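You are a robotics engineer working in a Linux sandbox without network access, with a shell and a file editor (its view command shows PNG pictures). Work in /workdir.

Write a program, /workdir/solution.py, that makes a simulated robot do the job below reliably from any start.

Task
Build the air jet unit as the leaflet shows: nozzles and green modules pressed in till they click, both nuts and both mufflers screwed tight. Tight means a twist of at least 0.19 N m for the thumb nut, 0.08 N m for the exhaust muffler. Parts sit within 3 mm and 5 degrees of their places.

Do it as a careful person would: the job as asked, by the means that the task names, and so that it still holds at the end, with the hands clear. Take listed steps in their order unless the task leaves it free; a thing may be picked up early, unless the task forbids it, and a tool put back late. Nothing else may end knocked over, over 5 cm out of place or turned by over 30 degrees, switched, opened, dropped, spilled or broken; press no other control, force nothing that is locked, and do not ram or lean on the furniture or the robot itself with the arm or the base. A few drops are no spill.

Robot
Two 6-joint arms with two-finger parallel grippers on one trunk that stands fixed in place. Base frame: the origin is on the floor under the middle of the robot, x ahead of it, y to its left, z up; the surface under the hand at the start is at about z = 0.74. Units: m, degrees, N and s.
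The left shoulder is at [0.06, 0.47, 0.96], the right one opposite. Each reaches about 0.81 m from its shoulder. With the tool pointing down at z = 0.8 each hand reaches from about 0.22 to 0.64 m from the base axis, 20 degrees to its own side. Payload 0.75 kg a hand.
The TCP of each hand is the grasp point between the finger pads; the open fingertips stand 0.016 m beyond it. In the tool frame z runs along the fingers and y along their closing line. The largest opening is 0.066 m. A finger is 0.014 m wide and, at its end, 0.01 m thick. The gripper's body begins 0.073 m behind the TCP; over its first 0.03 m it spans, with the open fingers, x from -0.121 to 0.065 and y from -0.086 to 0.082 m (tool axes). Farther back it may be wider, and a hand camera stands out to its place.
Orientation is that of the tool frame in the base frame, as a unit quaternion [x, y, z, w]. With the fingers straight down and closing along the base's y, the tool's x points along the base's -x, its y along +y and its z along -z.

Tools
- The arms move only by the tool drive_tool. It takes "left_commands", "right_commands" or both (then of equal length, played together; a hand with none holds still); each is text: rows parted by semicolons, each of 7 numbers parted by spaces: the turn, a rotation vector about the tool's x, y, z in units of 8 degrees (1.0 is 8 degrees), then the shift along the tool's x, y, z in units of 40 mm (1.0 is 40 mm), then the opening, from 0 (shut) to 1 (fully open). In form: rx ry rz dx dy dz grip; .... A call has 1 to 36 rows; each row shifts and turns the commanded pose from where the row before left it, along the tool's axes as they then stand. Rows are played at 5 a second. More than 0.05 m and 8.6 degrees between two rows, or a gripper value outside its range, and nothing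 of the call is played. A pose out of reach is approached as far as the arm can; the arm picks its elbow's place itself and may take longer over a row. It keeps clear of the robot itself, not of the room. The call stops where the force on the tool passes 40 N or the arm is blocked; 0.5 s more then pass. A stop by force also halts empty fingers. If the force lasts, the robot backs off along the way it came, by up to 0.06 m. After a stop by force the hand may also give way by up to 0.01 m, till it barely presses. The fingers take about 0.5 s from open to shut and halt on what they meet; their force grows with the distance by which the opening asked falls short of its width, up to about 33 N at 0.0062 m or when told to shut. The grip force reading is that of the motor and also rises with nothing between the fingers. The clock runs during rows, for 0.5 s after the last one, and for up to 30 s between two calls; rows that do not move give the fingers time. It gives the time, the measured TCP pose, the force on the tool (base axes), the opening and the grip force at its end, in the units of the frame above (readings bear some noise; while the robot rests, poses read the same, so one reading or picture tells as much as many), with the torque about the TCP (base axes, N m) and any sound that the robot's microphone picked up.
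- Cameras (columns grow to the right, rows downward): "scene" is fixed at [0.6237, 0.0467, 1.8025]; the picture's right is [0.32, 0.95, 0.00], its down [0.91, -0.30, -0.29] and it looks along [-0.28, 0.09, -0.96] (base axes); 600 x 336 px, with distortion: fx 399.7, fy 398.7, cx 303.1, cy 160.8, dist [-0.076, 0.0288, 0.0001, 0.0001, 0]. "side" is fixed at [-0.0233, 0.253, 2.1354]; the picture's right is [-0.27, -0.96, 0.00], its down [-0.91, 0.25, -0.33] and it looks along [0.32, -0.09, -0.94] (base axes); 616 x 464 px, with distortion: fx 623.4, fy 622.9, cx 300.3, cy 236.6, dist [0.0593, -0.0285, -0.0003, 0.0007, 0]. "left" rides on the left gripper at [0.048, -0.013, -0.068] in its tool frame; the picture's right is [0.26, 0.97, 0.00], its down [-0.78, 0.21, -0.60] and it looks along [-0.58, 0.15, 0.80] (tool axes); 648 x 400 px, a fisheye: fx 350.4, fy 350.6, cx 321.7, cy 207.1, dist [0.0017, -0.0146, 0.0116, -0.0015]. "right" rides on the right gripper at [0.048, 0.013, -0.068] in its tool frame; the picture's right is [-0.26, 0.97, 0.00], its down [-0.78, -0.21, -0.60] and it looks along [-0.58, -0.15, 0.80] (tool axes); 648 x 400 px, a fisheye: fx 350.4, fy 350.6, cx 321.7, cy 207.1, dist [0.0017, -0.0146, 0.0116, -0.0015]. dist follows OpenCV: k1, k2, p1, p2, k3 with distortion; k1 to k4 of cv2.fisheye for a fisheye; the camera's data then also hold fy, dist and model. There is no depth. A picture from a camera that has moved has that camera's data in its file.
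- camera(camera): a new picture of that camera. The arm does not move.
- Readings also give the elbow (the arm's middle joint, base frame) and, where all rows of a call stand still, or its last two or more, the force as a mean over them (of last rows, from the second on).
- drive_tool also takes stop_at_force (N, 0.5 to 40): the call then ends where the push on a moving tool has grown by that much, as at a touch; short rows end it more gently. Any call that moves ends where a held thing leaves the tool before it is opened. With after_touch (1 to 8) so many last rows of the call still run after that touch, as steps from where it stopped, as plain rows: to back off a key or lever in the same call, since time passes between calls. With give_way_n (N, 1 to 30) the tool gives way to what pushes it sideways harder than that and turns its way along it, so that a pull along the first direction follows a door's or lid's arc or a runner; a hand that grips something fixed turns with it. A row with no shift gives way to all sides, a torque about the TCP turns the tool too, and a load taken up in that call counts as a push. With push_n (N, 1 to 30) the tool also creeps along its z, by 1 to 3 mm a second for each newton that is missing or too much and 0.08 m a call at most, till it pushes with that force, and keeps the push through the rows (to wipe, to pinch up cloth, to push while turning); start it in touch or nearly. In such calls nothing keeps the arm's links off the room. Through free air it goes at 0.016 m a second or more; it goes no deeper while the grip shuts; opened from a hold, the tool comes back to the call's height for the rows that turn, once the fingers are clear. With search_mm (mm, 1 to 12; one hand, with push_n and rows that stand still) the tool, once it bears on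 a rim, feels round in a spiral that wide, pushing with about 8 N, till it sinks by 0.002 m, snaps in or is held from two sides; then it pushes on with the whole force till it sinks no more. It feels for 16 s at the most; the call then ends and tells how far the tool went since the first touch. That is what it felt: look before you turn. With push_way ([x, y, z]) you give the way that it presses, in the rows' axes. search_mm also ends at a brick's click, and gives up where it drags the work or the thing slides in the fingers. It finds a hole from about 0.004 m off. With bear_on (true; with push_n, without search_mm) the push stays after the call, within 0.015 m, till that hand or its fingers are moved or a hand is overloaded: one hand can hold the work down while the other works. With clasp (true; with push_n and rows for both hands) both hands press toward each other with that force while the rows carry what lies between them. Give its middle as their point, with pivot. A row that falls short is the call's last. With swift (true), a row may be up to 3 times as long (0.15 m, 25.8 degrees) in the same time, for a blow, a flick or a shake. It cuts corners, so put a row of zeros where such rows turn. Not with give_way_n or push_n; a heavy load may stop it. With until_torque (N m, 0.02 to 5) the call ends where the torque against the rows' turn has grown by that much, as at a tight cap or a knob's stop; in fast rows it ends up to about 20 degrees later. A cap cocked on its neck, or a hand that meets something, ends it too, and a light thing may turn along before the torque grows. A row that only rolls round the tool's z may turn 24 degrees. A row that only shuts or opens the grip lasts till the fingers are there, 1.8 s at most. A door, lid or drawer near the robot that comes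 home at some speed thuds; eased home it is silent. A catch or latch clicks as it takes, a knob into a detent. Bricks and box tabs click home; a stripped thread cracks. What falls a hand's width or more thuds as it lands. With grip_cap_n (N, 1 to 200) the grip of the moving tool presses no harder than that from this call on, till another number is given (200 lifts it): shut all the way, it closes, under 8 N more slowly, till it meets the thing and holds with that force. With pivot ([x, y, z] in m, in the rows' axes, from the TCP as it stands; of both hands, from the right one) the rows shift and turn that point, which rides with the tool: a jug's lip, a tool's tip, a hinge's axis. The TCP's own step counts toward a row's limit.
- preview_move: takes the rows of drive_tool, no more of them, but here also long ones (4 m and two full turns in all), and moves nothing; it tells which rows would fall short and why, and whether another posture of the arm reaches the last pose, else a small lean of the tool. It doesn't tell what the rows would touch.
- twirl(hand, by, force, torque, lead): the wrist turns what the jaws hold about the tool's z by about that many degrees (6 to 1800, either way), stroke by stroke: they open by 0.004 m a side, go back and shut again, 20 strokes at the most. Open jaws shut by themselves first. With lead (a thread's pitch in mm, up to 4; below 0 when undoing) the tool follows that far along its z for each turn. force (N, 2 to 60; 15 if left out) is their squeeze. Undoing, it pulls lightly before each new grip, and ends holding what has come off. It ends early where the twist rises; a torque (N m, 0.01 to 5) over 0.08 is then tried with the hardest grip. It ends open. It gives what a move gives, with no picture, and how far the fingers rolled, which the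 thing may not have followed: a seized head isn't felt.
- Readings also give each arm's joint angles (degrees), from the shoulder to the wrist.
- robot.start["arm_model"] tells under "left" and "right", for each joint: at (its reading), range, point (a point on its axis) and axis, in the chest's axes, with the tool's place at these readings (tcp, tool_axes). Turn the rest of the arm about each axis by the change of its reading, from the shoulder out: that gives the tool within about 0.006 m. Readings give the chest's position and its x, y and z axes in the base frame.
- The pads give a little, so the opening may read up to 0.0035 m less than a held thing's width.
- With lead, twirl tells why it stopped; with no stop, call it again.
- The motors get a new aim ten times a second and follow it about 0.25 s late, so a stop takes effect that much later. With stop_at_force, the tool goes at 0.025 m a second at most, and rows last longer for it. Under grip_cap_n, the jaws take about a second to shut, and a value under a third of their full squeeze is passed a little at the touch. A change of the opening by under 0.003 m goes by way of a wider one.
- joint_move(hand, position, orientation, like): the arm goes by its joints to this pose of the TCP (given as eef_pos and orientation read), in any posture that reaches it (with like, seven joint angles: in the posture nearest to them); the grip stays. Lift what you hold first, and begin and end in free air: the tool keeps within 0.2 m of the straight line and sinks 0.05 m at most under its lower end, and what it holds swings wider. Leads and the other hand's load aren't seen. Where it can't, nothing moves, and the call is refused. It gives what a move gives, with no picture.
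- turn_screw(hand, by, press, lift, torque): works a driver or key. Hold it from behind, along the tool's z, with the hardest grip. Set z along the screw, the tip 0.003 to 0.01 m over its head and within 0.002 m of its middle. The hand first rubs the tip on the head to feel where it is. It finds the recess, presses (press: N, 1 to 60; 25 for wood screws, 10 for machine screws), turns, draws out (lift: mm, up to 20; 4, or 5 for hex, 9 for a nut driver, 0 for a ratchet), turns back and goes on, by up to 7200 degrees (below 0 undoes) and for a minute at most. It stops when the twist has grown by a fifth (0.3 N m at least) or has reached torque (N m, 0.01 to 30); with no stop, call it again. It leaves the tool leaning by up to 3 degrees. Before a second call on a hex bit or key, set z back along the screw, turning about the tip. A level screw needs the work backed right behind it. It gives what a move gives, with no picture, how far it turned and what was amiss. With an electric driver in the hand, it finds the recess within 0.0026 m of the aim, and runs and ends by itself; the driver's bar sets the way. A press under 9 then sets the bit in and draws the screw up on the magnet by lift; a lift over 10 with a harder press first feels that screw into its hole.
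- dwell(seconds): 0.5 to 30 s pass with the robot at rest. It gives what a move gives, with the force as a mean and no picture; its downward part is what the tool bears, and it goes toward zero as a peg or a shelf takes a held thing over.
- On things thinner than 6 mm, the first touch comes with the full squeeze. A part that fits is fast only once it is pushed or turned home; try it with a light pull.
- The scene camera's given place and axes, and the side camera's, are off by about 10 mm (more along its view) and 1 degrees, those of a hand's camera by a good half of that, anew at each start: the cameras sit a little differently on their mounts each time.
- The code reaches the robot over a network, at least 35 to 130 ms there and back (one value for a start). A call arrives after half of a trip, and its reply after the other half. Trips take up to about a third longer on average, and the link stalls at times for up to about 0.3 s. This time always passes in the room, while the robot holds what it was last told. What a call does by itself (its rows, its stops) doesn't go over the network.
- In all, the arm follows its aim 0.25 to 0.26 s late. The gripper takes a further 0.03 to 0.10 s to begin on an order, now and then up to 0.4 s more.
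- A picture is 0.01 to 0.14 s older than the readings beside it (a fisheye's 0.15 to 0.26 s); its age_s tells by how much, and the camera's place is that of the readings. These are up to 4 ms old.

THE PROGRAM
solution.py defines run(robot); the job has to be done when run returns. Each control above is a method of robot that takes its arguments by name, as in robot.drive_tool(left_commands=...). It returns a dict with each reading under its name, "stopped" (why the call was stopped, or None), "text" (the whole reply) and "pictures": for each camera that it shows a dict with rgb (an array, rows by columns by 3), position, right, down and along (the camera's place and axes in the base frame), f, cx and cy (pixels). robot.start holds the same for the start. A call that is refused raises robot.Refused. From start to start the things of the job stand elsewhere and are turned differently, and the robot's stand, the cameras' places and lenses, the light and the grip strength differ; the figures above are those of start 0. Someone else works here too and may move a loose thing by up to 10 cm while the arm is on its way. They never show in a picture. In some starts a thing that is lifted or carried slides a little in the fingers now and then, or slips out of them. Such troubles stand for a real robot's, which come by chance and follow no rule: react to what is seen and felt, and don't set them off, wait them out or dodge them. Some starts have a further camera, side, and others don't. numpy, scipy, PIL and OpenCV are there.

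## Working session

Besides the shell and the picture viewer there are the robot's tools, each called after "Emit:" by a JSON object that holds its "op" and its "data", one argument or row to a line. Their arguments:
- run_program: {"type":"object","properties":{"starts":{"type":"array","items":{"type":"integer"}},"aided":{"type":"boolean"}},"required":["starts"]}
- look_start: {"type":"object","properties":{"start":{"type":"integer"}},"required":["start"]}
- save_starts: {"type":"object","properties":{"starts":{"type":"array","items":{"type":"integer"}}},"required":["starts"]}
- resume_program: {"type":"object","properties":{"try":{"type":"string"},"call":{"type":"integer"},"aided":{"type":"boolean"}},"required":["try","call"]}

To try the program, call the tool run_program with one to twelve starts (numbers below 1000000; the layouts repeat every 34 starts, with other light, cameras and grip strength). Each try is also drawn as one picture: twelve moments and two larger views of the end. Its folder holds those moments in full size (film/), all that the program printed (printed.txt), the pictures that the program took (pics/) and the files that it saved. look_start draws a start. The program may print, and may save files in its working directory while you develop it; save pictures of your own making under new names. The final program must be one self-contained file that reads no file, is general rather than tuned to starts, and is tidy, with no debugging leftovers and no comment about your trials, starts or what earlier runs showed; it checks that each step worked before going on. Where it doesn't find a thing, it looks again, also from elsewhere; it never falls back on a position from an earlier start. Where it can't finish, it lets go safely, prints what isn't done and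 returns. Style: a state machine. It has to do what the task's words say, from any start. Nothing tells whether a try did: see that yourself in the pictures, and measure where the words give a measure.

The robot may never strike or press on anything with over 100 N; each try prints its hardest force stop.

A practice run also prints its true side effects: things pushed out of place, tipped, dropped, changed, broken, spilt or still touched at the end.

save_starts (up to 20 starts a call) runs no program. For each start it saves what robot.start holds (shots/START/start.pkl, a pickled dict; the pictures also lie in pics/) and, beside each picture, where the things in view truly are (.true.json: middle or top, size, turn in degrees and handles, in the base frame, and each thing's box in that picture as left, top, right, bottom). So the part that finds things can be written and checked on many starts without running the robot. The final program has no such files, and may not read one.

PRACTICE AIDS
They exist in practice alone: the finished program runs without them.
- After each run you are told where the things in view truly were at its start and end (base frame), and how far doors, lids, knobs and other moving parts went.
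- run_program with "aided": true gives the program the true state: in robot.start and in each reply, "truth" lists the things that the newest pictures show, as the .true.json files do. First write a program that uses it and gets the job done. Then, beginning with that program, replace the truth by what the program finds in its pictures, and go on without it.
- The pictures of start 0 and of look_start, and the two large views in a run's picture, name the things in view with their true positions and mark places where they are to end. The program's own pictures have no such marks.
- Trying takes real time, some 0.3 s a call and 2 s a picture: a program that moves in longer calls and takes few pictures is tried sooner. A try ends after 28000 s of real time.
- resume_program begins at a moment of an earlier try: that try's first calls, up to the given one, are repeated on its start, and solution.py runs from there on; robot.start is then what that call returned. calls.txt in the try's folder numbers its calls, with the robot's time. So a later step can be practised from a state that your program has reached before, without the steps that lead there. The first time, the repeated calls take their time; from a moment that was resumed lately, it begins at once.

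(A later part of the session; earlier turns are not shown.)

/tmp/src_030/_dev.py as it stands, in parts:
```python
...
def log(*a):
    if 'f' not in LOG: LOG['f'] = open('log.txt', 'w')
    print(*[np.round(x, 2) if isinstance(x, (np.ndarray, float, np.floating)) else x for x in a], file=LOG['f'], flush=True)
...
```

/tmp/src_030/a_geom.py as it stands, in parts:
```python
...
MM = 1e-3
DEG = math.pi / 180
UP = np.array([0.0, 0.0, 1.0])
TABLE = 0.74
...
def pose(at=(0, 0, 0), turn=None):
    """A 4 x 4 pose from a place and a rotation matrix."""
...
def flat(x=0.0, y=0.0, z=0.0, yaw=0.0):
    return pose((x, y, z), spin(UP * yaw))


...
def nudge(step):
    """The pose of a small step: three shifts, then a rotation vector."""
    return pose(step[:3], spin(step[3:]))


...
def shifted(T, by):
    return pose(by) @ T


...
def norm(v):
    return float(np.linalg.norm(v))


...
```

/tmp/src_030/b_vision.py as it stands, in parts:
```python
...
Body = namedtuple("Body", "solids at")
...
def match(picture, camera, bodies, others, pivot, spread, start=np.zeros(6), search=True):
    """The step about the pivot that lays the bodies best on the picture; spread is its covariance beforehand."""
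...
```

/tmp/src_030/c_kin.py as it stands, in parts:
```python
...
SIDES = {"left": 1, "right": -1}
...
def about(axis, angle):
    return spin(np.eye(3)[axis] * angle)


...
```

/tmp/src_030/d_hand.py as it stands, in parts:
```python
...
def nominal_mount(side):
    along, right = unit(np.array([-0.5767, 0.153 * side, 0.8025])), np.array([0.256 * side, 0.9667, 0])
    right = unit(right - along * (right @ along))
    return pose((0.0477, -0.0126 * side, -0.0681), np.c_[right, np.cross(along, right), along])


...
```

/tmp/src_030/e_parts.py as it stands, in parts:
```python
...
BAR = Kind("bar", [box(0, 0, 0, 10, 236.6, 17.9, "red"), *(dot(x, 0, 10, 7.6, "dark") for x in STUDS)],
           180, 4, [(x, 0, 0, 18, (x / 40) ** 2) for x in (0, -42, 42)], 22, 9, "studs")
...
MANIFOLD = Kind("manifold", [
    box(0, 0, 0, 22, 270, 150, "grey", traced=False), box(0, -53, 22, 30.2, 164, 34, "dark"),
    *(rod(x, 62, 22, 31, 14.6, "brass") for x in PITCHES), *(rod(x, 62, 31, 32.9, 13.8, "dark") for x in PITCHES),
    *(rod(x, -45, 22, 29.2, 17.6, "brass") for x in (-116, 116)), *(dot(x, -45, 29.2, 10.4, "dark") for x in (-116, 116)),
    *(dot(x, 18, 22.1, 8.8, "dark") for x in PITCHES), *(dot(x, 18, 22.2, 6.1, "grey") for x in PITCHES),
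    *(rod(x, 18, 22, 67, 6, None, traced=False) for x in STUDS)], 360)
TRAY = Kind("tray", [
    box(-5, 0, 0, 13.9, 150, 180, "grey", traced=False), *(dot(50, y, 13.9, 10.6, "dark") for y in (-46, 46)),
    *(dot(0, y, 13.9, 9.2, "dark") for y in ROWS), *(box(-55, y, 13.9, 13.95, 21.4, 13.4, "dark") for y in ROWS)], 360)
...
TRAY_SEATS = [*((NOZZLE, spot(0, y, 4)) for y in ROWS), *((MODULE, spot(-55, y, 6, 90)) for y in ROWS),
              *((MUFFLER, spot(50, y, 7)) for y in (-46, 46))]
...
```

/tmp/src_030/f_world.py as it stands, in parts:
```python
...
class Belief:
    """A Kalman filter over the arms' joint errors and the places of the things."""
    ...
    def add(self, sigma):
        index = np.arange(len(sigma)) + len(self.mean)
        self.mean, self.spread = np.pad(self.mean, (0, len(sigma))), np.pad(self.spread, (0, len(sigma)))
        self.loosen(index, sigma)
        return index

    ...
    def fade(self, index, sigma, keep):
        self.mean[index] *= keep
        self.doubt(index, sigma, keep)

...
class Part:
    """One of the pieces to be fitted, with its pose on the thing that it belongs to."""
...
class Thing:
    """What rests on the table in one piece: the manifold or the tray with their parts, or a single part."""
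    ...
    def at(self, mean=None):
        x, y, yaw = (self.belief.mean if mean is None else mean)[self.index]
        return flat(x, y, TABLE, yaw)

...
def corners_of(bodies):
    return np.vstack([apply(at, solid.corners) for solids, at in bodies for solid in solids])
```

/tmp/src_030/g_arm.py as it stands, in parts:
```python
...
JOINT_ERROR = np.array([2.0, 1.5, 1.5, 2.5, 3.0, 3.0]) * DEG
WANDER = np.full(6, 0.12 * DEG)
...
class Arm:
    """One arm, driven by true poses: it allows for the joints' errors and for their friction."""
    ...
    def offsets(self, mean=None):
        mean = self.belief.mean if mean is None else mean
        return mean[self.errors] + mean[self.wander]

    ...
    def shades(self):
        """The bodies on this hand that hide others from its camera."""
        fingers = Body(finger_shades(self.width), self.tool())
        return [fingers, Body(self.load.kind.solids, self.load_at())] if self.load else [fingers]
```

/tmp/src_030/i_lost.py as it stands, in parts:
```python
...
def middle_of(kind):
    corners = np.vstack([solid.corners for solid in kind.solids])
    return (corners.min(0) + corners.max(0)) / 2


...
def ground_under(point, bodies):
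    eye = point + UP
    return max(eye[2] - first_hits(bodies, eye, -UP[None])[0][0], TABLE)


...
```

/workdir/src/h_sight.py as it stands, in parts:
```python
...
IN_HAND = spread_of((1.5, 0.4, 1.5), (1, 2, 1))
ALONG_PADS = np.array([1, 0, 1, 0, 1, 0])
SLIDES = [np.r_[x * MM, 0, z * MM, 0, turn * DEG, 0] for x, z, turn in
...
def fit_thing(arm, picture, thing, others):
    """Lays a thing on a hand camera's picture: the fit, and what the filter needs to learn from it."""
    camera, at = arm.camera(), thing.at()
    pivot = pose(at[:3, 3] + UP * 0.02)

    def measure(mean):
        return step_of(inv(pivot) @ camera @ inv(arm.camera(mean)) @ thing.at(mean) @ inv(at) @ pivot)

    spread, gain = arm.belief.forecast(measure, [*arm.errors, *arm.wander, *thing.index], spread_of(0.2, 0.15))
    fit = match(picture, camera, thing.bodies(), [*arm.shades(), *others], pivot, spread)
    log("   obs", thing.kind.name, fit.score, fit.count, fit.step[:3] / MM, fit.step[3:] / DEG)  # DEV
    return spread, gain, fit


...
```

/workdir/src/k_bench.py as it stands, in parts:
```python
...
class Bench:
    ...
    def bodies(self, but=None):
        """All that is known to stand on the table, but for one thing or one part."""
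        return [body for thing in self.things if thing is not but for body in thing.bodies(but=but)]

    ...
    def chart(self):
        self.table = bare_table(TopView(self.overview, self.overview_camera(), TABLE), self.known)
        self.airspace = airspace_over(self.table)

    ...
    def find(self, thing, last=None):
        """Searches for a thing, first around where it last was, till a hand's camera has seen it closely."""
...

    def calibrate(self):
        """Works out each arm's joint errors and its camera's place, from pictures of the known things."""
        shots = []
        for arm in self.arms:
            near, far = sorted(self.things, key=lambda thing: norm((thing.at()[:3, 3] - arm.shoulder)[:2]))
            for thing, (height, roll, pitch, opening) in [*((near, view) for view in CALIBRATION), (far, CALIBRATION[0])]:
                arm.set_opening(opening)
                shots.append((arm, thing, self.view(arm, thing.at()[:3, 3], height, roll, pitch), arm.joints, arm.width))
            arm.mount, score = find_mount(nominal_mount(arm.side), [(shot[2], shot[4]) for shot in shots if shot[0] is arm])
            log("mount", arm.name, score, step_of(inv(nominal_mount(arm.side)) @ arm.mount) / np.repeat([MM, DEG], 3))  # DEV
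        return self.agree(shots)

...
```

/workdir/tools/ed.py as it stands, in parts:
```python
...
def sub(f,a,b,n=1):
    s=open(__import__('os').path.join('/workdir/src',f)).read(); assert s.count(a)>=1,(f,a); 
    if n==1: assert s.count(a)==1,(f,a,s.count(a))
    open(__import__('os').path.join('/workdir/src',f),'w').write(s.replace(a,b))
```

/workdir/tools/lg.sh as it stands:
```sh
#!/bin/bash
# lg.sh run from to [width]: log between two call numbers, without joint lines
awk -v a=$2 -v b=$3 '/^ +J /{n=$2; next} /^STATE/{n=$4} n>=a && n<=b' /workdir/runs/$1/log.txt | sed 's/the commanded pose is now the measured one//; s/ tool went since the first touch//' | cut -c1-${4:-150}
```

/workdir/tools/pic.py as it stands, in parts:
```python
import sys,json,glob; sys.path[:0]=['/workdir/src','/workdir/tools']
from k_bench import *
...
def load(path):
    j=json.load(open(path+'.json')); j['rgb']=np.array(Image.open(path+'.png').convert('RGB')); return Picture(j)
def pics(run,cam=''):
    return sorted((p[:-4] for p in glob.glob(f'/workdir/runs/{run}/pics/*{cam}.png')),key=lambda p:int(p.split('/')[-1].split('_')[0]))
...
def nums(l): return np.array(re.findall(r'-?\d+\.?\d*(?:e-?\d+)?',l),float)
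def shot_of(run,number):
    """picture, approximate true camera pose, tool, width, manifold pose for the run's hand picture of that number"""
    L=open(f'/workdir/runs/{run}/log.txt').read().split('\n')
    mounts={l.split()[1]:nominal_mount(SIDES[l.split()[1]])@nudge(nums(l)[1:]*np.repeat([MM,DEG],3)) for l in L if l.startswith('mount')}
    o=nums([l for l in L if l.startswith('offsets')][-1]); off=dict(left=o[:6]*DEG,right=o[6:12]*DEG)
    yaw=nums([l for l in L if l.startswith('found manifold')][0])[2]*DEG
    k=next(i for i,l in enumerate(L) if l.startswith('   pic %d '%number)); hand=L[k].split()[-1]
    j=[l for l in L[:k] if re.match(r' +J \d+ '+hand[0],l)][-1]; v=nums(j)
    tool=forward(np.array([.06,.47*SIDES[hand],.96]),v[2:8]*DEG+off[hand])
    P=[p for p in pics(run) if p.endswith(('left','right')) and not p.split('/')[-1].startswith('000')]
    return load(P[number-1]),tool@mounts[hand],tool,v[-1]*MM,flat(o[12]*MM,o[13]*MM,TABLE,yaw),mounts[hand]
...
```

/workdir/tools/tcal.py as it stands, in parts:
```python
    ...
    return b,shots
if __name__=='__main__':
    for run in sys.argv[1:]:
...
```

```bash
cd /workdir; cat > tools/tsurvey.py <<'EOF'
"""Replays survey and calibration on a run's recorded pictures."""
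import sys,time; sys.path[:0]=['/workdir/src','/workdir/tools']
from pic import *
import h_sight,k_bench,i_find
from truth import things
LOGS=[]
for m in (h_sight,k_bench,i_find): m.log=lambda *a:LOGS.append(a)
class Out(Exception): pass
class Replay(Bench):
    def __init__(b,run,which=0):
        L=open(f'/workdir/runs/{run}/log.txt').read().split('\n')
        b.belief=Belief(); b.arms=[]
        for name in SIDES:
            a=Arm.__new__(Arm); a.belief,a.name,a.side,a.load=b.belief,name,SIDES[name],None
            a.shoulder=np.array([.06,.47*a.side,.96]); a.errors,a.wander=b.belief.add(JOINT_ERROR),b.belief.add(WANDER); a.joints=np.zeros(6); a.width=.066
            a.mount=nominal_mount(a.side); b.arms.append(a)
        b.parked,b.things,b.avoided,b.known=set(),[],[],np.zeros((0,3))
        b.overview_error=np.eye(4); b.overview=load(pics(run,'scene')[1]); b.overview_fresh=True; b.chart()
        P=[p for p in pics(run) if p.endswith(('left','right')) and not p.split('/')[-1].startswith('000')]
        J={}; b.rec={}; state=None; b.mounts={}
        for l in L:
            if re.match(r' +J ',l): J[l.split()[2]]=nums(l)
            if l.startswith('STATE'):
                state=l.split()[1]
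                if state in b.rec or state not in('survey','calibrate'): break
                b.rec[state]=[]
            if l.startswith('mount'): b.mounts[l.split()[1]]=nominal_mount(SIDES[l.split()[1]])@nudge(nums(l)[1:]*np.repeat([MM,DEG],3))
            if l.startswith('   pic '):
                hand=l.split()[-1]; v=J[hand[0]]; b.rec[state].append((hand,P[int(l.split()[1])-1],v[2:8]*DEG,v[-1]*MM))
        o=nums([l for l in L if l.startswith('offsets')][-1]); b.final=o[12:16].reshape(2,2); b.off=o[:12]
        b.queue=b.rec['survey']
    def view(b,arm,point,height,roll=0,pitch=0):
        if not b.queue or b.queue[0][0]!=arm.name: raise Out
        _,p,j,w=b.queue.pop(0)
        b.belief.fade(arm.wander,WANDER,0); arm.joints,arm.width=j,w
        return load(p)
    def look_down(b): pass
def replay(run,cal=True):
    b=Replay(run); LOGS.clear(); t0=time.time()
    k_bench.find_mount=lambda m,s:(b.mounts['left' if np.allclose(m,nominal_mount(1)) else 'right'],1)
    T=[Thing(b.belief,MANIFOLD,[]),Thing(b.belief,TRAY,[Part(kind,at) for kind,at in TRAY_SEATS])]
    line='%-13s'%run
    try:
        for t,f in zip(T,b.final):
            ok=b.find(t); line+=' %s %4.0fmm %.2f/%3d'%(t.kind.name[:4],norm(t.at()[:2,3]/MM-f),*[a[2:4] for a in LOGS if a[0]=='   obs'][-1])
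        if cal:
            b.queue=b.rec['calibrate']; ok=b.calibrate()
            passes=[i for i,a in enumerate(LOGS) if a[0]=='offsets']
            sc=[a[2] for a in LOGS[passes[-2]:passes[-1]] if a[0]=='   obs']
            line+=' | %s %d '%(ok,len(passes))+' '.join('%2d'%min(99,s*100) for s in sc)+' | %4.1f'%np.abs(np.r_[b.arms[0].offsets(),b.arms[1].offsets()]/DEG-b.off).max()
    except Out: line+=' OUT OF PICTURES'
    return line+' %.0fs'%(time.time()-t0)
if __name__=='__main__':
    cv2.setNumThreads(1)
    for run in [a for a in sys.argv[1:] if a[0]!='-']:
        try: print(replay(run,'-n' not in sys.argv),flush=True)
        except Exception as e: print(run,'ERR',repr(e),flush=True)
        if '-v' in sys.argv:
            for a in LOGS: print(*[np.round(x,2) if isinstance(x,(np.ndarray,float)) else x for x in a])
EOF
export OMP_NUM_THREADS=1 OPENBLAS_NUM_THREADS=1; python3 tools/tsurvey.py 030_start202 030_start199 030_start200
```

```text
030_start202  mani   21mm 0.99/470 tray   20mm 0.99/402 | True 2 98 99 98 99 99 97 99 96 94 99 97 87 |  3.3 18s
030_start199  mani    4mm 0.70/231 tray    9mm 0.98/329 | True 2 97 79 85 80 73 94 99 99 87 99 98 80 |  1.5 12s
030_start200  mani   13mm 0.98/402 tray   11mm 0.96/297 | True 2 96 98 98 98 99 94 96 98 95 99 98 98 |  0.4 15s
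```

```bash
cd /workdir; python3 - <<'EOF'
import re
s=open('tools/tsurvey.py').read()
s=s.replace("def replay(run,cal=True):\n    b=Replay(run);","def replay(run,cal=True):\n    run,_,seed=run.partition(':'); b=Replay(run)\n    if seed:\n        d=np.random.default_rng(int(seed)+int(run.split('start')[1])*10).normal(size=(2,6))*JOINT_ERROR*0.45\n        for k in b.rec: b.rec[k]=[(h,p,j+d[int(h=='right')],w) for h,p,j,w in b.rec[k]]\n        b.off=b.off-d.ravel()/DEG; b.queue=b.rec['survey']; run+=':'+seed\n    pass;")
s=s.replace("'%-13s'%run","'%-15s'%run")
open('tools/tsurvey.py','w').write(s)
EOF
export OMP_NUM_THREADS=1 OPENBLAS_NUM_THREADS=1; rm -rf /tmp/old; mkdir -p /tmp/old; cp -r src tools /tmp/old/; sed -i 's#/workdir/src#/tmp/old/src#; s#/workdir/tools#/tmp/old/tools#' /tmp/old/tools/{tsurvey,pic}.py
R=$(ls runs | grep ^030_); (python3 /tmp/old/tools/tsurvey.py $(for r in $R; do echo $r:1 $r:2; done) 030_start199:{3,4,5} 030_start202:{3,4,5} > /tmp/old_survey.txt 2>&1 &) ; tools/lg.sh 030_start157 325 490 170 | grep -v "slid$\|   pic \|   J " | head -150
```

```text
   STOP left [ 0.5 -1.8  1.8] the left: [-0.0033, 0.0027, -0.0058] | stopped in row 3 (left hand): it sank and bears again, or is held from two sides; 
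   pressed 7 1.22
   lower -3 1.19 [-3.3  4.   8.2]
   obs manifold 0.69 227 [-0.35  0.28 -0.22] [0.07 0.07 0.1 ]
   load valve 0.77 110 [-0.58 -0.   -0.99] [0.36 1.36 0.07] 
   sunk [-0.14  0.27  0.9   1.12 -1.32 -0.44]
STATE release call 328 t 684.8 fit valve
STATE review call 330 t 688.2 fit valve
   obs manifold 0.77 408 [-0.81  0.05 -0.19] [0.2  0.05 0.11]
   part valve 0.92 146 [-0.11  0.05  0.09] [ 0.5  -0.21 -0.61]
STATE choose call 331 t 688.2 fit bar
   pick inf left tilt 0.0 across 18 [571.61 118.73 760.  ]
STATE haul call 331 t 688.2 fit bar
   haul 1.15 left 0 tilt 18.0 [626.12 160.24 760.38] [528.74 202.11 760.38]
   obs bar 1.0 20 [-0.01  0.14 -0.07] [0.01 0.01 0.01]
   settled 2 [-0.95 -0.57 -0.65] [-0.28  0.21 -0.43]
   shut 0.0 24.0 [ 2.7 -1.6  0.4]
STATE retrieve call 342 t 723.4 fit bar
   obs manifold 0.88 15 [-0.91  0.99 -0.22] [ 0.04  0.06 -0.04]
   obs manifold 0.92 565 [-0.64 -0.86 -0.31] [ 0.13  0.07 -0.12]
   fallen 15.01 0.98 263 1.0 215 0.97 [516.23 136.13 740.87] 11.63
   fallen 13.84 0.99 286 1.0 215 0.97 [516.22 136.14 740.92] 11.65
   fallen 13.35 0.96 272 1.0 211 0.98 [517.3  135.3  741.44] 18.89
   fallen 13.3 0.98 257 1.0 196 0.99 [513.41 136.65 753.67] 162.99
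   fallen 12.64 0.98 275 1.0 212 0.97 [516.18 136.33 741.01] 11.78
   fallen 10.85 0.97 260 0.99 209 0.87 [510.37 135.97 748.65] 110.64
   fallen 5.48 0.66 240 0.92 216 0.59 [511.62 136.06 745.26] 42.25
   fallen 5.1 0.64 241 0.95 211 0.49 [509.73 139.15 750.11] 109.42
   fallen 4.75 0.63 228 0.28 177 0.75 [517.83 121.45 737.13] 9.96
   fallen 3.8 0.54 247 0.99 224 0.52 [518.02 139.72 753.2 ] 137.13
found fallen bar [516.23 136.13 740.87] 11.63
STATE choose call 347 t 731.3 fit bar
   pick 5.28 left tilt 12.0 across 18 [513.83  94.47 765.59]
STATE haul call 347 t 731.3 fit bar
   haul 5.0 right 0 tilt 48.0 [558.09  27.34 758.91] [502.12  25.46 758.91]
   obs bar 0.21 70 [-1.23 -1.38 -2.35] [-0.09  0.21 -4.96]
   obs bar 0.3 81 [-2.33 -5.08 -1.3 ] [-0.08  0.09 -4.97]
SETBACK call 352 haul the bar is not where it was
STATE recover call 352 t 773.8 fit bar
STATE retrieve call 354 t 779.1 fit bar
   obs manifold 0.94 64 [ 0.16  1.51 -0.03] [ 0.02  0.01 -0.12]
   obs manifold 0.86 517 [-0.58 -1.1  -0.42] [0.12 0.11 0.14]
   fallen 11.85 0.88 240 0.86 190 0.84 [516.23 137.48 740.  ] 13.97
   fallen 11.78 0.99 272 0.77 200 0.99 [515.77 132.49 738.61] 3.1
   fallen 11.0 0.88 228 0.9 196 0.88 [514.59 134.53 746.38] 16.6
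   fallen 9.86 0.92 261 0.97 241 0.93 [518.73 133.59 736.38] 16.64
   fallen 9.67 0.89 226 0.88 207 0.88 [517.08 137.02 754.37] 140.23
   fallen 9.53 0.88 232 0.91 202 0.87 [514.47 134.65 746.94] 17.24
   fallen 8.58 0.92 254 0.97 239 0.69 [519.17 133.84 735.48] 17.53
   fallen 8.55 0.84 224 0.48 187 0.9 [513.13 139.88 750.54] 154.98
   fallen 8.46 0.92 227 0.96 224 0.94 [511.43 131.03 745.62] 103.21
   fallen 7.79 0.8 221 0.7 210 0.49 [510.81 136.93 746.47] 39.77
found fallen bar [518.73 133.59 736.38] 16.64
STATE choose call 362 t 795.3 fit bar
   pick inf left tilt 0.0 across 18 [513.   133.43 755.54]
STATE haul call 362 t 795.3 fit bar
   haul 3.08 right 0 tilt 42.0 [544.23  29.1  759.57] [504.3   26.77 759.57]
   obs bar 0.67 249 [ 9.03  3.09 -3.23] [ 0.01  0.09 -0.72]
   settled 2 [-0.28  0.54  0.86] [ 0.03  0.23 -0.15]
   shut 0.0 25.9 [0.9 0.1 5.4]
STATE retrieve call 374 t 851.3 fit bar
   obs manifold 0.93 91 [ 0.08  1.57 -0.06] [0.04 0.02 0.01]
   obs manifold 0.85 524 [-0.5  -1.31 -0.39] [0.05 0.13 0.01]
   fallen 12.99 0.94 242 0.98 239 0.99 [505.39 131.04 740.02] 15.35
   fallen 4.14 0.54 238 0.72 220 0.41 [508.42 150.14 734.24] 17.69
   fallen 3.96 0.56 236 0.44 209 0.47 [508.71 148.38 746.65] 77.47
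   fallen 3.6 0.5 220 0.47 203 0.33 [508.54 148.68 747.26] 77.75
   fallen 3.41 0.53 235 0.64 225 0.43 [508.41 150.04 734.26] 17.68
   fallen 3.24 0.47 222 0.37 234 0.45 [500.79 147.48 744.22] 44.38
   fallen 2.86 0.48 223 0.72 221 0.33 [508.49 150.22 734.07] 17.74
   fallen 2.84 0.47 223 0.49 234 0.52 [500.78 147.52 744.24] 44.4
   fallen 2.44 0.46 217 0.28 223 0.51 [506.11 146.02 741.2 ] 20.26
   fallen 2.35 0.4 218 0.54 209 0.35 [498.84 148.8  749.17] 102.34
found fallen bar [505.39 131.04 740.02] 15.35
STATE choose call 382 t 867.5 fit bar
   pick inf left tilt 0.0 across 18 [500.12 131.51 759.31]
STATE make_room call 382 t 867.5 fit bar
STATE choose call 382 t 867.5 clear muffler
   pick 0.64 left tilt 12.0 across 17 [446.18 -27.48 781.11]
STATE approach call 382 t 867.5 clear muffler
   obs tray 0.91 127 [ 0.4  -0.88  0.07] [-0.   -0.15 -0.43]
   part muffler 1.0 45 [ 0.15 -0.22  0.02] [ 0.06  0.06 -0.12]
STATE grip call 385 t 902.7 clear muffler
   settled 5 [ 0.68  0.17 -0.43] [ 0.08 -0.41 -0.12]
   shut 15.8 32.7 [-3.2  5.3 -0.1]
STATE lift call 393 t 911.8 clear muffler
   load muffler 1.0 42 [-0.48  0.05 -0.7 ] [-0.11  0.28  0.  ] 
STATE carry call 395 t 913.9 clear muffler
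   drop 1.04 [540. 160. 740.] False
STATE set_down call 395 t 913.9 clear muffler
   load muffler 1.0 42 [-0.51  0.03 -0.65] [-0.06  0.39 -0.  ] 
   settled 2 [ 0.11  1.01 -0.49] [-0.32  0.2   0.05]
   lower -0.01 0.68 [-5.2  2.9  3.5]
   lower -3 0.62 [-3.5  2.8  4.7]
   lower -4.5 0.43 [-5.8  3.6  7.5]
   obs muffler 0.96 44 [-0.02 -0.24  0.22] [-0.02 -0.02  0.02]
STATE choose call 407 t 932.6 clear muffler
STATE choose call 407 t 932.6 fit bar
   pick inf left tilt 0.0 across 18 [500.12 131.51 759.31]
STATE haul call 407 t 932.6 fit bar
   haul 25.76 right 0 tilt 42.0 [540.59  34.5  759.57] [484.63  36.64 759.57]
   obs bar 0.8 150 [-1.67  2.57 -3.09] [-0.11  0.2  -0.22]
   settled 1 [ 0.78 -1.15  0.15] [ 0.11 -0.14 -0.08]
   shut 0.0 26.3 [-6.4 -5.1  2.5]
STATE retrieve call 418 t 969.3 fit bar
   obs manifold 0.96 187 [0.17 1.16 0.26] [ 0.04 -0.03  0.11]
   obs manifold 0.86 521 [-0.68 -0.87 -0.52] [ 0.08  0.17 -0.07]
   fallen 13.21 0.99 230 0.97 206 1.0 [491.9  134.12 733.31] 16.87
   fallen 2.91 0.49 218 0.6 189 0.42 [495.29 151.42 732.97] 17.18
   fallen 2.5 0.42 212 0.58 199 0.34 [486.53 157.19 748.67] 102.7
   fallen 1.98 0.39 209 0.52 206 0.34 [486.15 156.33 749.38] 103.25
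   fallen 1.9 0.42 212 0.59 192 0.35 [486.77 158.03 748.45] 103.06
   fallen 1.73 0.35 208 0.53 209 0.44 [495.62 156.85 750.77] 135.22
   fallen 1.65 0.35 208 0.48 205 0.4 [495.59 156.9  750.89] 135.15
   fallen 1.58 0.38 210 0.51 206 0.4 [495.57 156.81 750.91] 135.15
   fallen 1.52 0.33 208 0.41 205 0.33 [488.67 158.16 743.77] 44.83
   fallen 1.45 0.32 212 0.48 203 0.25 [496.15 155.38 746.29] 77.02
found fallen bar [491.9  134.12 733.31] 16.87
STATE choose call 426 t 985.4 fit bar
   pick inf left tilt 0.0 across 18 [486.16 134.93 752.45]
STATE make_room call 426 t 985.4 fit bar
STATE choose call 426 t 985.4 clear muffler
   pick 0.0 left tilt 0.0 across 17 [542.11 157.97 773.  ]
STATE approach call 426 t 985.4 clear muffler
   obs muffler 0.95 41 [-0.04  0.01  0.1 ] [-0.   -0.   -0.01]
STATE grip call 429 t 1020.2 clear muffler
   settled 1 [-0.09 -0.4  -0.43] [-0.11  0.18  0.15]
   shut 15.9 32.6 [-0.6 -0.1  0.6]
STATE lift call 432 t 1024.4 clear muffler
   load muffler 1.0 41 [ 0.01  0.04 -0.44] [-0.22  0.65 -0.03] 
STATE carry call 434 t 1026.6 clear muffler
   drop 1.0 [400. 540. 740.] False
STATE set_down call 434 t 1026.6 clear muffler
   load muffler 1.0 41 [ 0.08  0.05 -0.39] [-0.26  0.61 -0.02] 
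   settled 1 [ 0.65 -0.69  0.9 ] [-0.02 -0.28 -0.01]
   lower -1.4 -0.2 [-4.2 -0.8  7.2]
   lower -3 -0.29 [-5.4 -0.4 10.2]
   obs muffler 0.98 40 [-0.38 -0.31 -0.04] [-0.01  0.02 -0.01]
STATE choose call 444 t 1042.7 clear muffler
STATE choose call 444 t 1042.7 fit bar
   pick inf left tilt 0.0 across 18 [486.16 134.93 752.45]
STATE make_room call 444 t 1042.7 fit bar
STATE choose call 444 t 1042.7 clear module
   pick 0.46 left tilt 0.0 across 20 [340.98 -43.16 779.  ]
STATE approach call 444 t 1042.7 clear module
   obs tray 0.94 413 [-0.24 -0.66  0.18] [-0.03  0.05 -0.32]
   part module 0.98 111 [-0.07 -0.08  0.05] [0.03 0.02 0.08]
STATE grip call 447 t 1059.3 clear module
   settled 1 [-0.43 -0.57  0.07] [-0.44  0.39 -0.19]
   shut 18.9 33.0 [-4.2  7.5  1.1]
```

View /workdir/runs/030_start157/film.png

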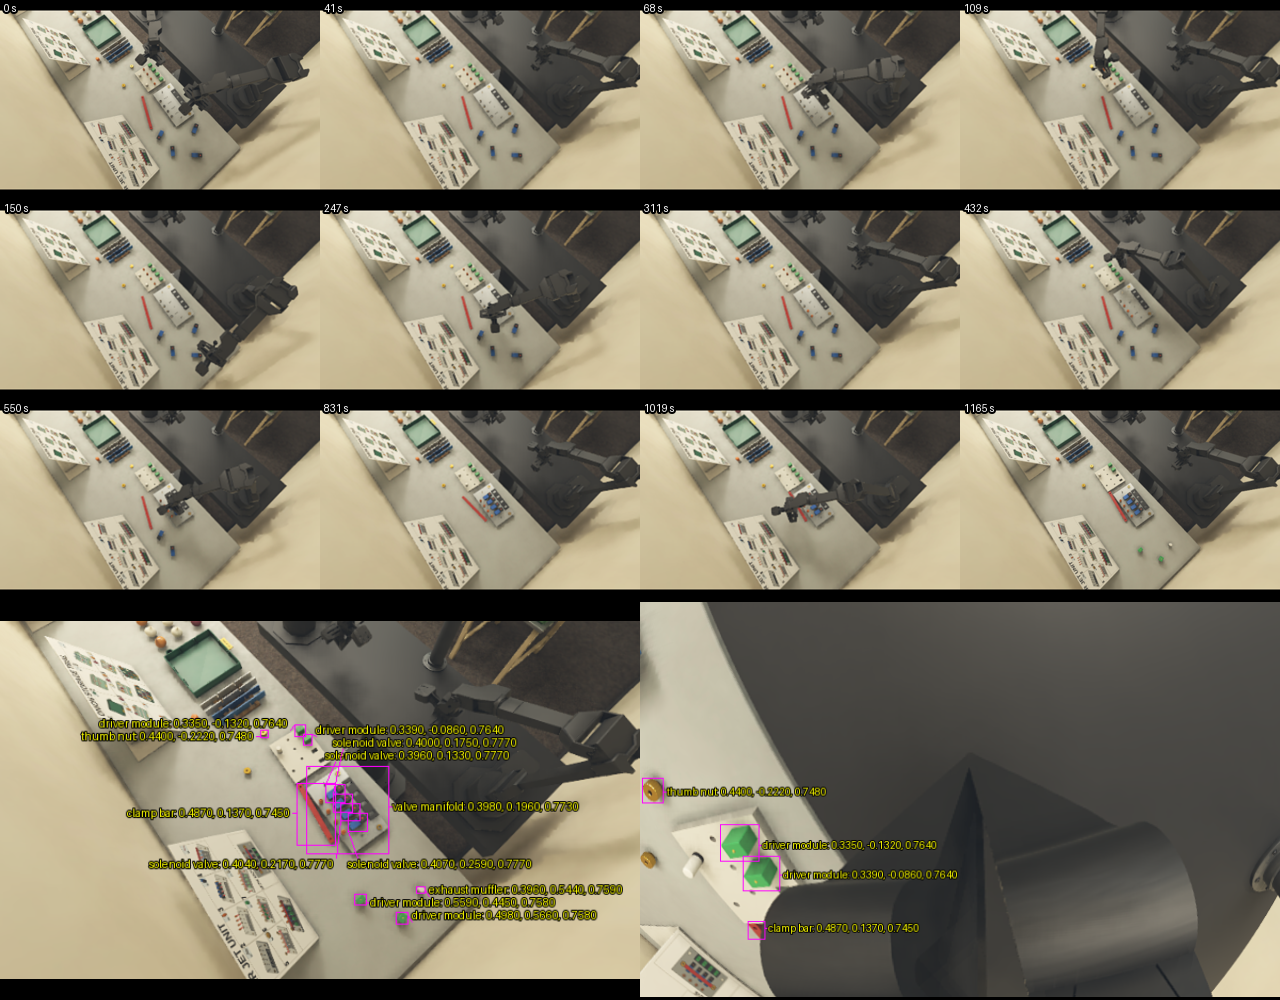

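```bash
cd /workdir; cat src/i_lost.py; grep -n "def upright" -A4 src/*.py; grep -n "def lean_of" -A4 src/*.py; grep -h "found fallen" runs/0{22,25,26,29,30}*/log.txt | cut -c1-90; cat /tmp/old_survey.txt
```

```text
from i_find import *


# ---------------------------------------------------------- fallen parts

FALLEN = spread_of(4, 12)


def middle_of(kind):
    corners = np.vstack([solid.corners for solid in kind.solids])
    return (corners.min(0) + corners.max(0)) / 2


def resting(kind, turn):
    """The pose in which a part that is turned so lies on a level surface, with its middle over the origin."""
    lowest = corners_of([Body(kind.solids, pose(turn=turn))])[:, 2].min()
    return pose(-(turn @ middle_of(kind)) * [1, 1, 0] - UP * lowest, turn)


def lying_rests(kind):
    """The ways in which a part can lie on its side."""
    sides = [(0, 90), (1, 90), (0, -90), (1, -90)][:1 if kind is BAR else max(kind.turns // 90, 1)]
    return [resting(kind, about(axis, angle * DEG)) for axis, angle in sides]


def level_rests(kind):
    return [np.eye(4), *lying_rests(kind)] + ([] if kind is BAR else [resting(kind, about(0, math.pi))])


def key_solid(kind):
    """The piece of a part by whose paint it is noticed."""
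    return max((solid for solid in kind.solids if solid.paint != "white"), key=lambda solid: solid.radius)


def blobs(picture, camera, shades, kind):
    """Points, each in line with a patch of a part's paint that the shades don't account for."""
    view, key = TopView(picture, camera, TABLE + 0.02, shades), key_solid(kind)
    mask = (view.looks(key.paint) > 0.5) & (cv2.erode(view.seen.astype(np.uint8), disc(CELL)) > 0)
    _, _, stats, middles = cv2.connectedComponentsWithStats(cv2.morphologyEx(mask.astype(np.uint8), cv2.MORPH_OPEN, disc(CELL)))
    areas = stats[:, cv2.CC_STAT_AREA] * CELL ** 2
    return [np.r_[BENCH_LOW + middle[::-1] * CELL, TABLE + 0.02] for middle, area in zip(middles[1:], areas[1:])
            if 40 * MM ** 2 < area < 8 * key.radius ** 2]


def ground_under(point, bodies):
    eye = point + UP
    return max(eye[2] - first_hits(bodies, eye, -UP[None])[0][0], TABLE)


def ways_to_lie(kind, eye, point, grounds):
    """Poses in which a part would show its paint in line with a point."""
    ground, poses = ground_under(point, grounds), []
    for rest in [*level_rests(kind), *(resting(kind, about(0, lean * DEG)) for lean in (45, 135))]:
        key = apply(rest, key_solid(kind).middle)
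        at = eye + (point - eye) * (ground + key[2] - eye[2]) / (point[2] - eye[2])
        poses += [pose(at) @ spot(0, 0, 0, yaw) @ pose(-key) @ rest
                  for yaw in range(0, max(kind.turns, 1) if abs(rest[2, 2]) > 0.9 else 360, 30)]
    return poses


def fit_fallen(kind, guesses, views):
    """The pose near one of the guesses that two views bear out best, or None. A view is picture, camera, other bodies."""
    def refit(view, at, pivot, spread):
        fit = match(*view[:2], [Body(kind.solids, at)], view[2], pivot, spread)
        strain = fit.step @ np.linalg.solve(FALLEN, fit.step)
        return merit(fit) * math.exp(-strain / 40), fit, pivot @ nudge(fit.step) @ inv(pivot) @ at

    pivots = [pose(apply(at, key_solid(kind).middle)) for at in guesses]
    firsts = [(*refit(views[0], at, pivot, FALLEN), pivot) for at, pivot in zip(guesses, pivots)]
    best, found = 0, None
    for worth, first, at, pivot in sorted(firsts, key=lambda entry: -entry[0])[:10]:
        _, second, at = refit(views[1], at, pivot, first.spread + spread_of(0.8, 1))
        _, third, at = refit(views[0], at, pivot, second.spread + spread_of(0.4, 0.5))
        log("   fallen", worth, first.score, first.count, second.score, second.count, third.score, at[:3, 3] / MM, lean_of(at) / DEG)  # DEV
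        worth += merit(second) + merit(third)
        if worth > best and second.score + third.score > 1.35 and min(second.count, third.count) >= 12:
            best, found = worth, at
    return found


def laid_down(kind, at, grounds):
    """A fitted pose, set square on what is under it where it is nearly so."""
    if not kind.turns:
        at = at @ flat(yaw=math.atan2(-at[2, 0], at[2, 1]))
    axis = np.abs(at[2, :3]).argmax()
    if abs(at[2, axis]) < math.cos(11 * DEG):
        return at
    middle = apply(at, middle_of(kind))
    at = pose(middle, spin(np.cross(at[:3, axis] * np.sign(at[2, axis]), UP))) @ shifted(at, -middle)
    gap = corners_of([Body(kind.solids, at)])[:, 2].min() - ground_under(middle, grounds)
    return shifted(at, -UP * gap) if abs(gap) < 4.5 * MM else at
src/a_geom.py:68:def upright(T):
src/a_geom.py-69-    return lean_of(T) < 10 * DEG
src/a_geom.py-70-
src/a_geom.py-71-
src/a_geom.py-72-def lattice(x, y, z, step):
src/a_geom.py:64:def lean_of(T):
src/a_geom.py-65-    return math.acos(np.clip(T[2, 2], -1, 1))
src/a_geom.py-66-
src/a_geom.py-67-
src/a_geom.py-68-def upright(T):
found fallen nut [723.47  90.28 756.05] 180.0
found fallen valve [400.55   2.96 740.  ] 0.01
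found fallen nut [ 573.75 -178.2   756.05] 180.0
found fallen nut [564.5  178.51 740.05] 0.0
found fallen bar [589.96   8.7  740.01] 0.02
found fallen nut [561.37 317.9  740.05] 0.0
found fallen bar [603.78 103.65 740.  ] 0.03
found fallen valve [653.97 201.55 740.  ] 0.0
found fallen module [496.18  91.86 771.36] 30.49
found fallen module [538.58  94.29 762.  ] 0.0
found fallen muffler [591.88 104.54 763.94] 0.01
found fallen bar [579.11  46.36 740.01] 0.01
found fallen bar [576.1  146.28 740.  ] 0.02
found fallen valve [644.74 393.53 740.  ] 0.0
found fallen nut [341.77 -20.02 740.05] 0.01
found fallen valve [625.98 393.36 740.  ] 0.0
found fallen nut [605.55 386.73 756.05] 180.0
found fallen nut [347.65 -61.17 740.05] 0.01
found fallen valve [388.84 450.36 740.  ] 0.0
found fallen valve [386.46 393.08 740.  ] 0.0
found fallen valve [698.22 108.99 740.  ] 0.0
found fallen valve [701.1  152.85 740.  ] 0.0
found fallen nut [ 615.7  -198.67  756.05] 180.0
found fallen valve [638.92 391.42 740.  ] 0.0
found fallen nut [340.95 -17.13 740.05] 0.0
found fallen bar [572.15 117.8  739.76] 23.37
found fallen bar [516.94 136.95 740.86] 12.13
found fallen nut [283.77  -3.27 756.05] 180.0
found fallen nut [258.08 -59.25 756.05] 180.0
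found fallen bar [598.58  15.28 740.  ] 0.0
found fallen nut [562.09 174.24 740.05] 0.0
found fallen bar [516.23 136.13 740.87] 11.63
found fallen bar [518.73 133.59 736.38] 16.64
found fallen bar [505.39 131.04 740.02] 15.35
found fallen bar [491.9  134.12 733.31] 16.87
found fallen valve [433.05 398.91 740.  ] 0.0
found fallen nut [426.13  19.76 756.05] 180.0
found fallen bar [576.35 161.24 747.7 ] 156.98
found fallen bar [577.92 147.74 746.33] 159.64
found fallen bar [554.47 141.17 740.  ] 0.01
found fallen valve [631.09 343.24 740.  ] 0.0
found fallen nozzle [428.91 -38.58 784.05] 180.0
found fallen nozzle [355.79 126.3  779.05] 180.0
found fallen bar [555.47  42.52 740.  ] 0.02
```

```bash
cd /workdir; python3 - <<'EOF'
import sys; sys.path.insert(0,'tools')
from ed import sub
sub('i_lost.py','''        at = at @ flat(yaw=math.atan2(-at[2, 0], at[2, 1]))
    axis =''','''        at = at @ flat(yaw=math.atan2(-at[2, 0], at[2, 1]))
    elif kind is BAR and abs(at[2, 0]) < math.sin(4 * DEG):
        # A bar's outline hardly tells its roll; one that lies level rests on a face.
        roll, middle = math.atan2(at[2, 1], at[2, 2]), middle_of(kind)
        at = at @ pose(middle, about(0, (abs(math.sin(roll)) > 0.8) * 90 * DEG - roll)) @ pose(-middle)
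    axis =''')
sub('i_lost.py','''    gap = corners_of([Body(kind.solids, at)])[:, 2].min() - ground_under(middle, grounds)
    return shifted(at, -UP * gap) if abs(gap) < 4.5 * MM else at''','''    lowest = corners_of([Body(kind.solids, at)])[:, 2].min()
    gap = lowest - ground_under(middle, grounds)
    return shifted(at, -UP * gap) if abs(gap) < 4.5 * MM or lowest < TABLE else at''')
sub('h_sight.py','''    fit = match(picture, camera, thing.bodies(), [*arm.shades(), *others], pivot, spread)
''','''    scene = (picture, camera, thing.bodies(), [*arm.shades(), *others], pivot, spread)
    fit = match(*scene)
    if not thing.single and np.trace(spread[:2, :2]) > (11 * MM) ** 2:
        row = np.r_[at[:3, :3] @ ROW_STEPS[thing.kind.name] * MM, 0, 0, 0]
        for _ in range(2 if fit.score < 0.93 else 0):
            fit = max([fit, *(match(*scene, fit.step + k * row, search=False) for k in (0, -1, 1))], key=merit)
''')
sub('h_sight.py','''ALONG_PADS =''','''# Rows of like sockets also fit a picture one row off, so a thing whose place is in doubt is tried there too.
ROW_STEPS = {MANIFOLD.name: (42, 0, 0), TRAY.name: (0, 46, 0)}
ALONG_PADS =''')
EOF
cat /tmp/old_survey.txt
```

```text
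030_start150:1  mani    4mm 0.99/378 tray    0mm 0.99/392 | True 2 99 99 99 98 98 96 99 99 95 99 98 99 |  0.2 14s
030_start150:2  mani    6mm 0.99/374 tray    5mm 0.99/393 | True 2 99 99 99 97 98 98 99 99 95 99 97 99 |  0.2 15s
030_start155:1  mani   12mm 0.79/266 tray   24mm 1.00/398 | True 2 79 68 86 86 78 95 99 99 96 99 99 79 |  0.4 13s
030_start155:2  OUT OF PICTURES 5s
```

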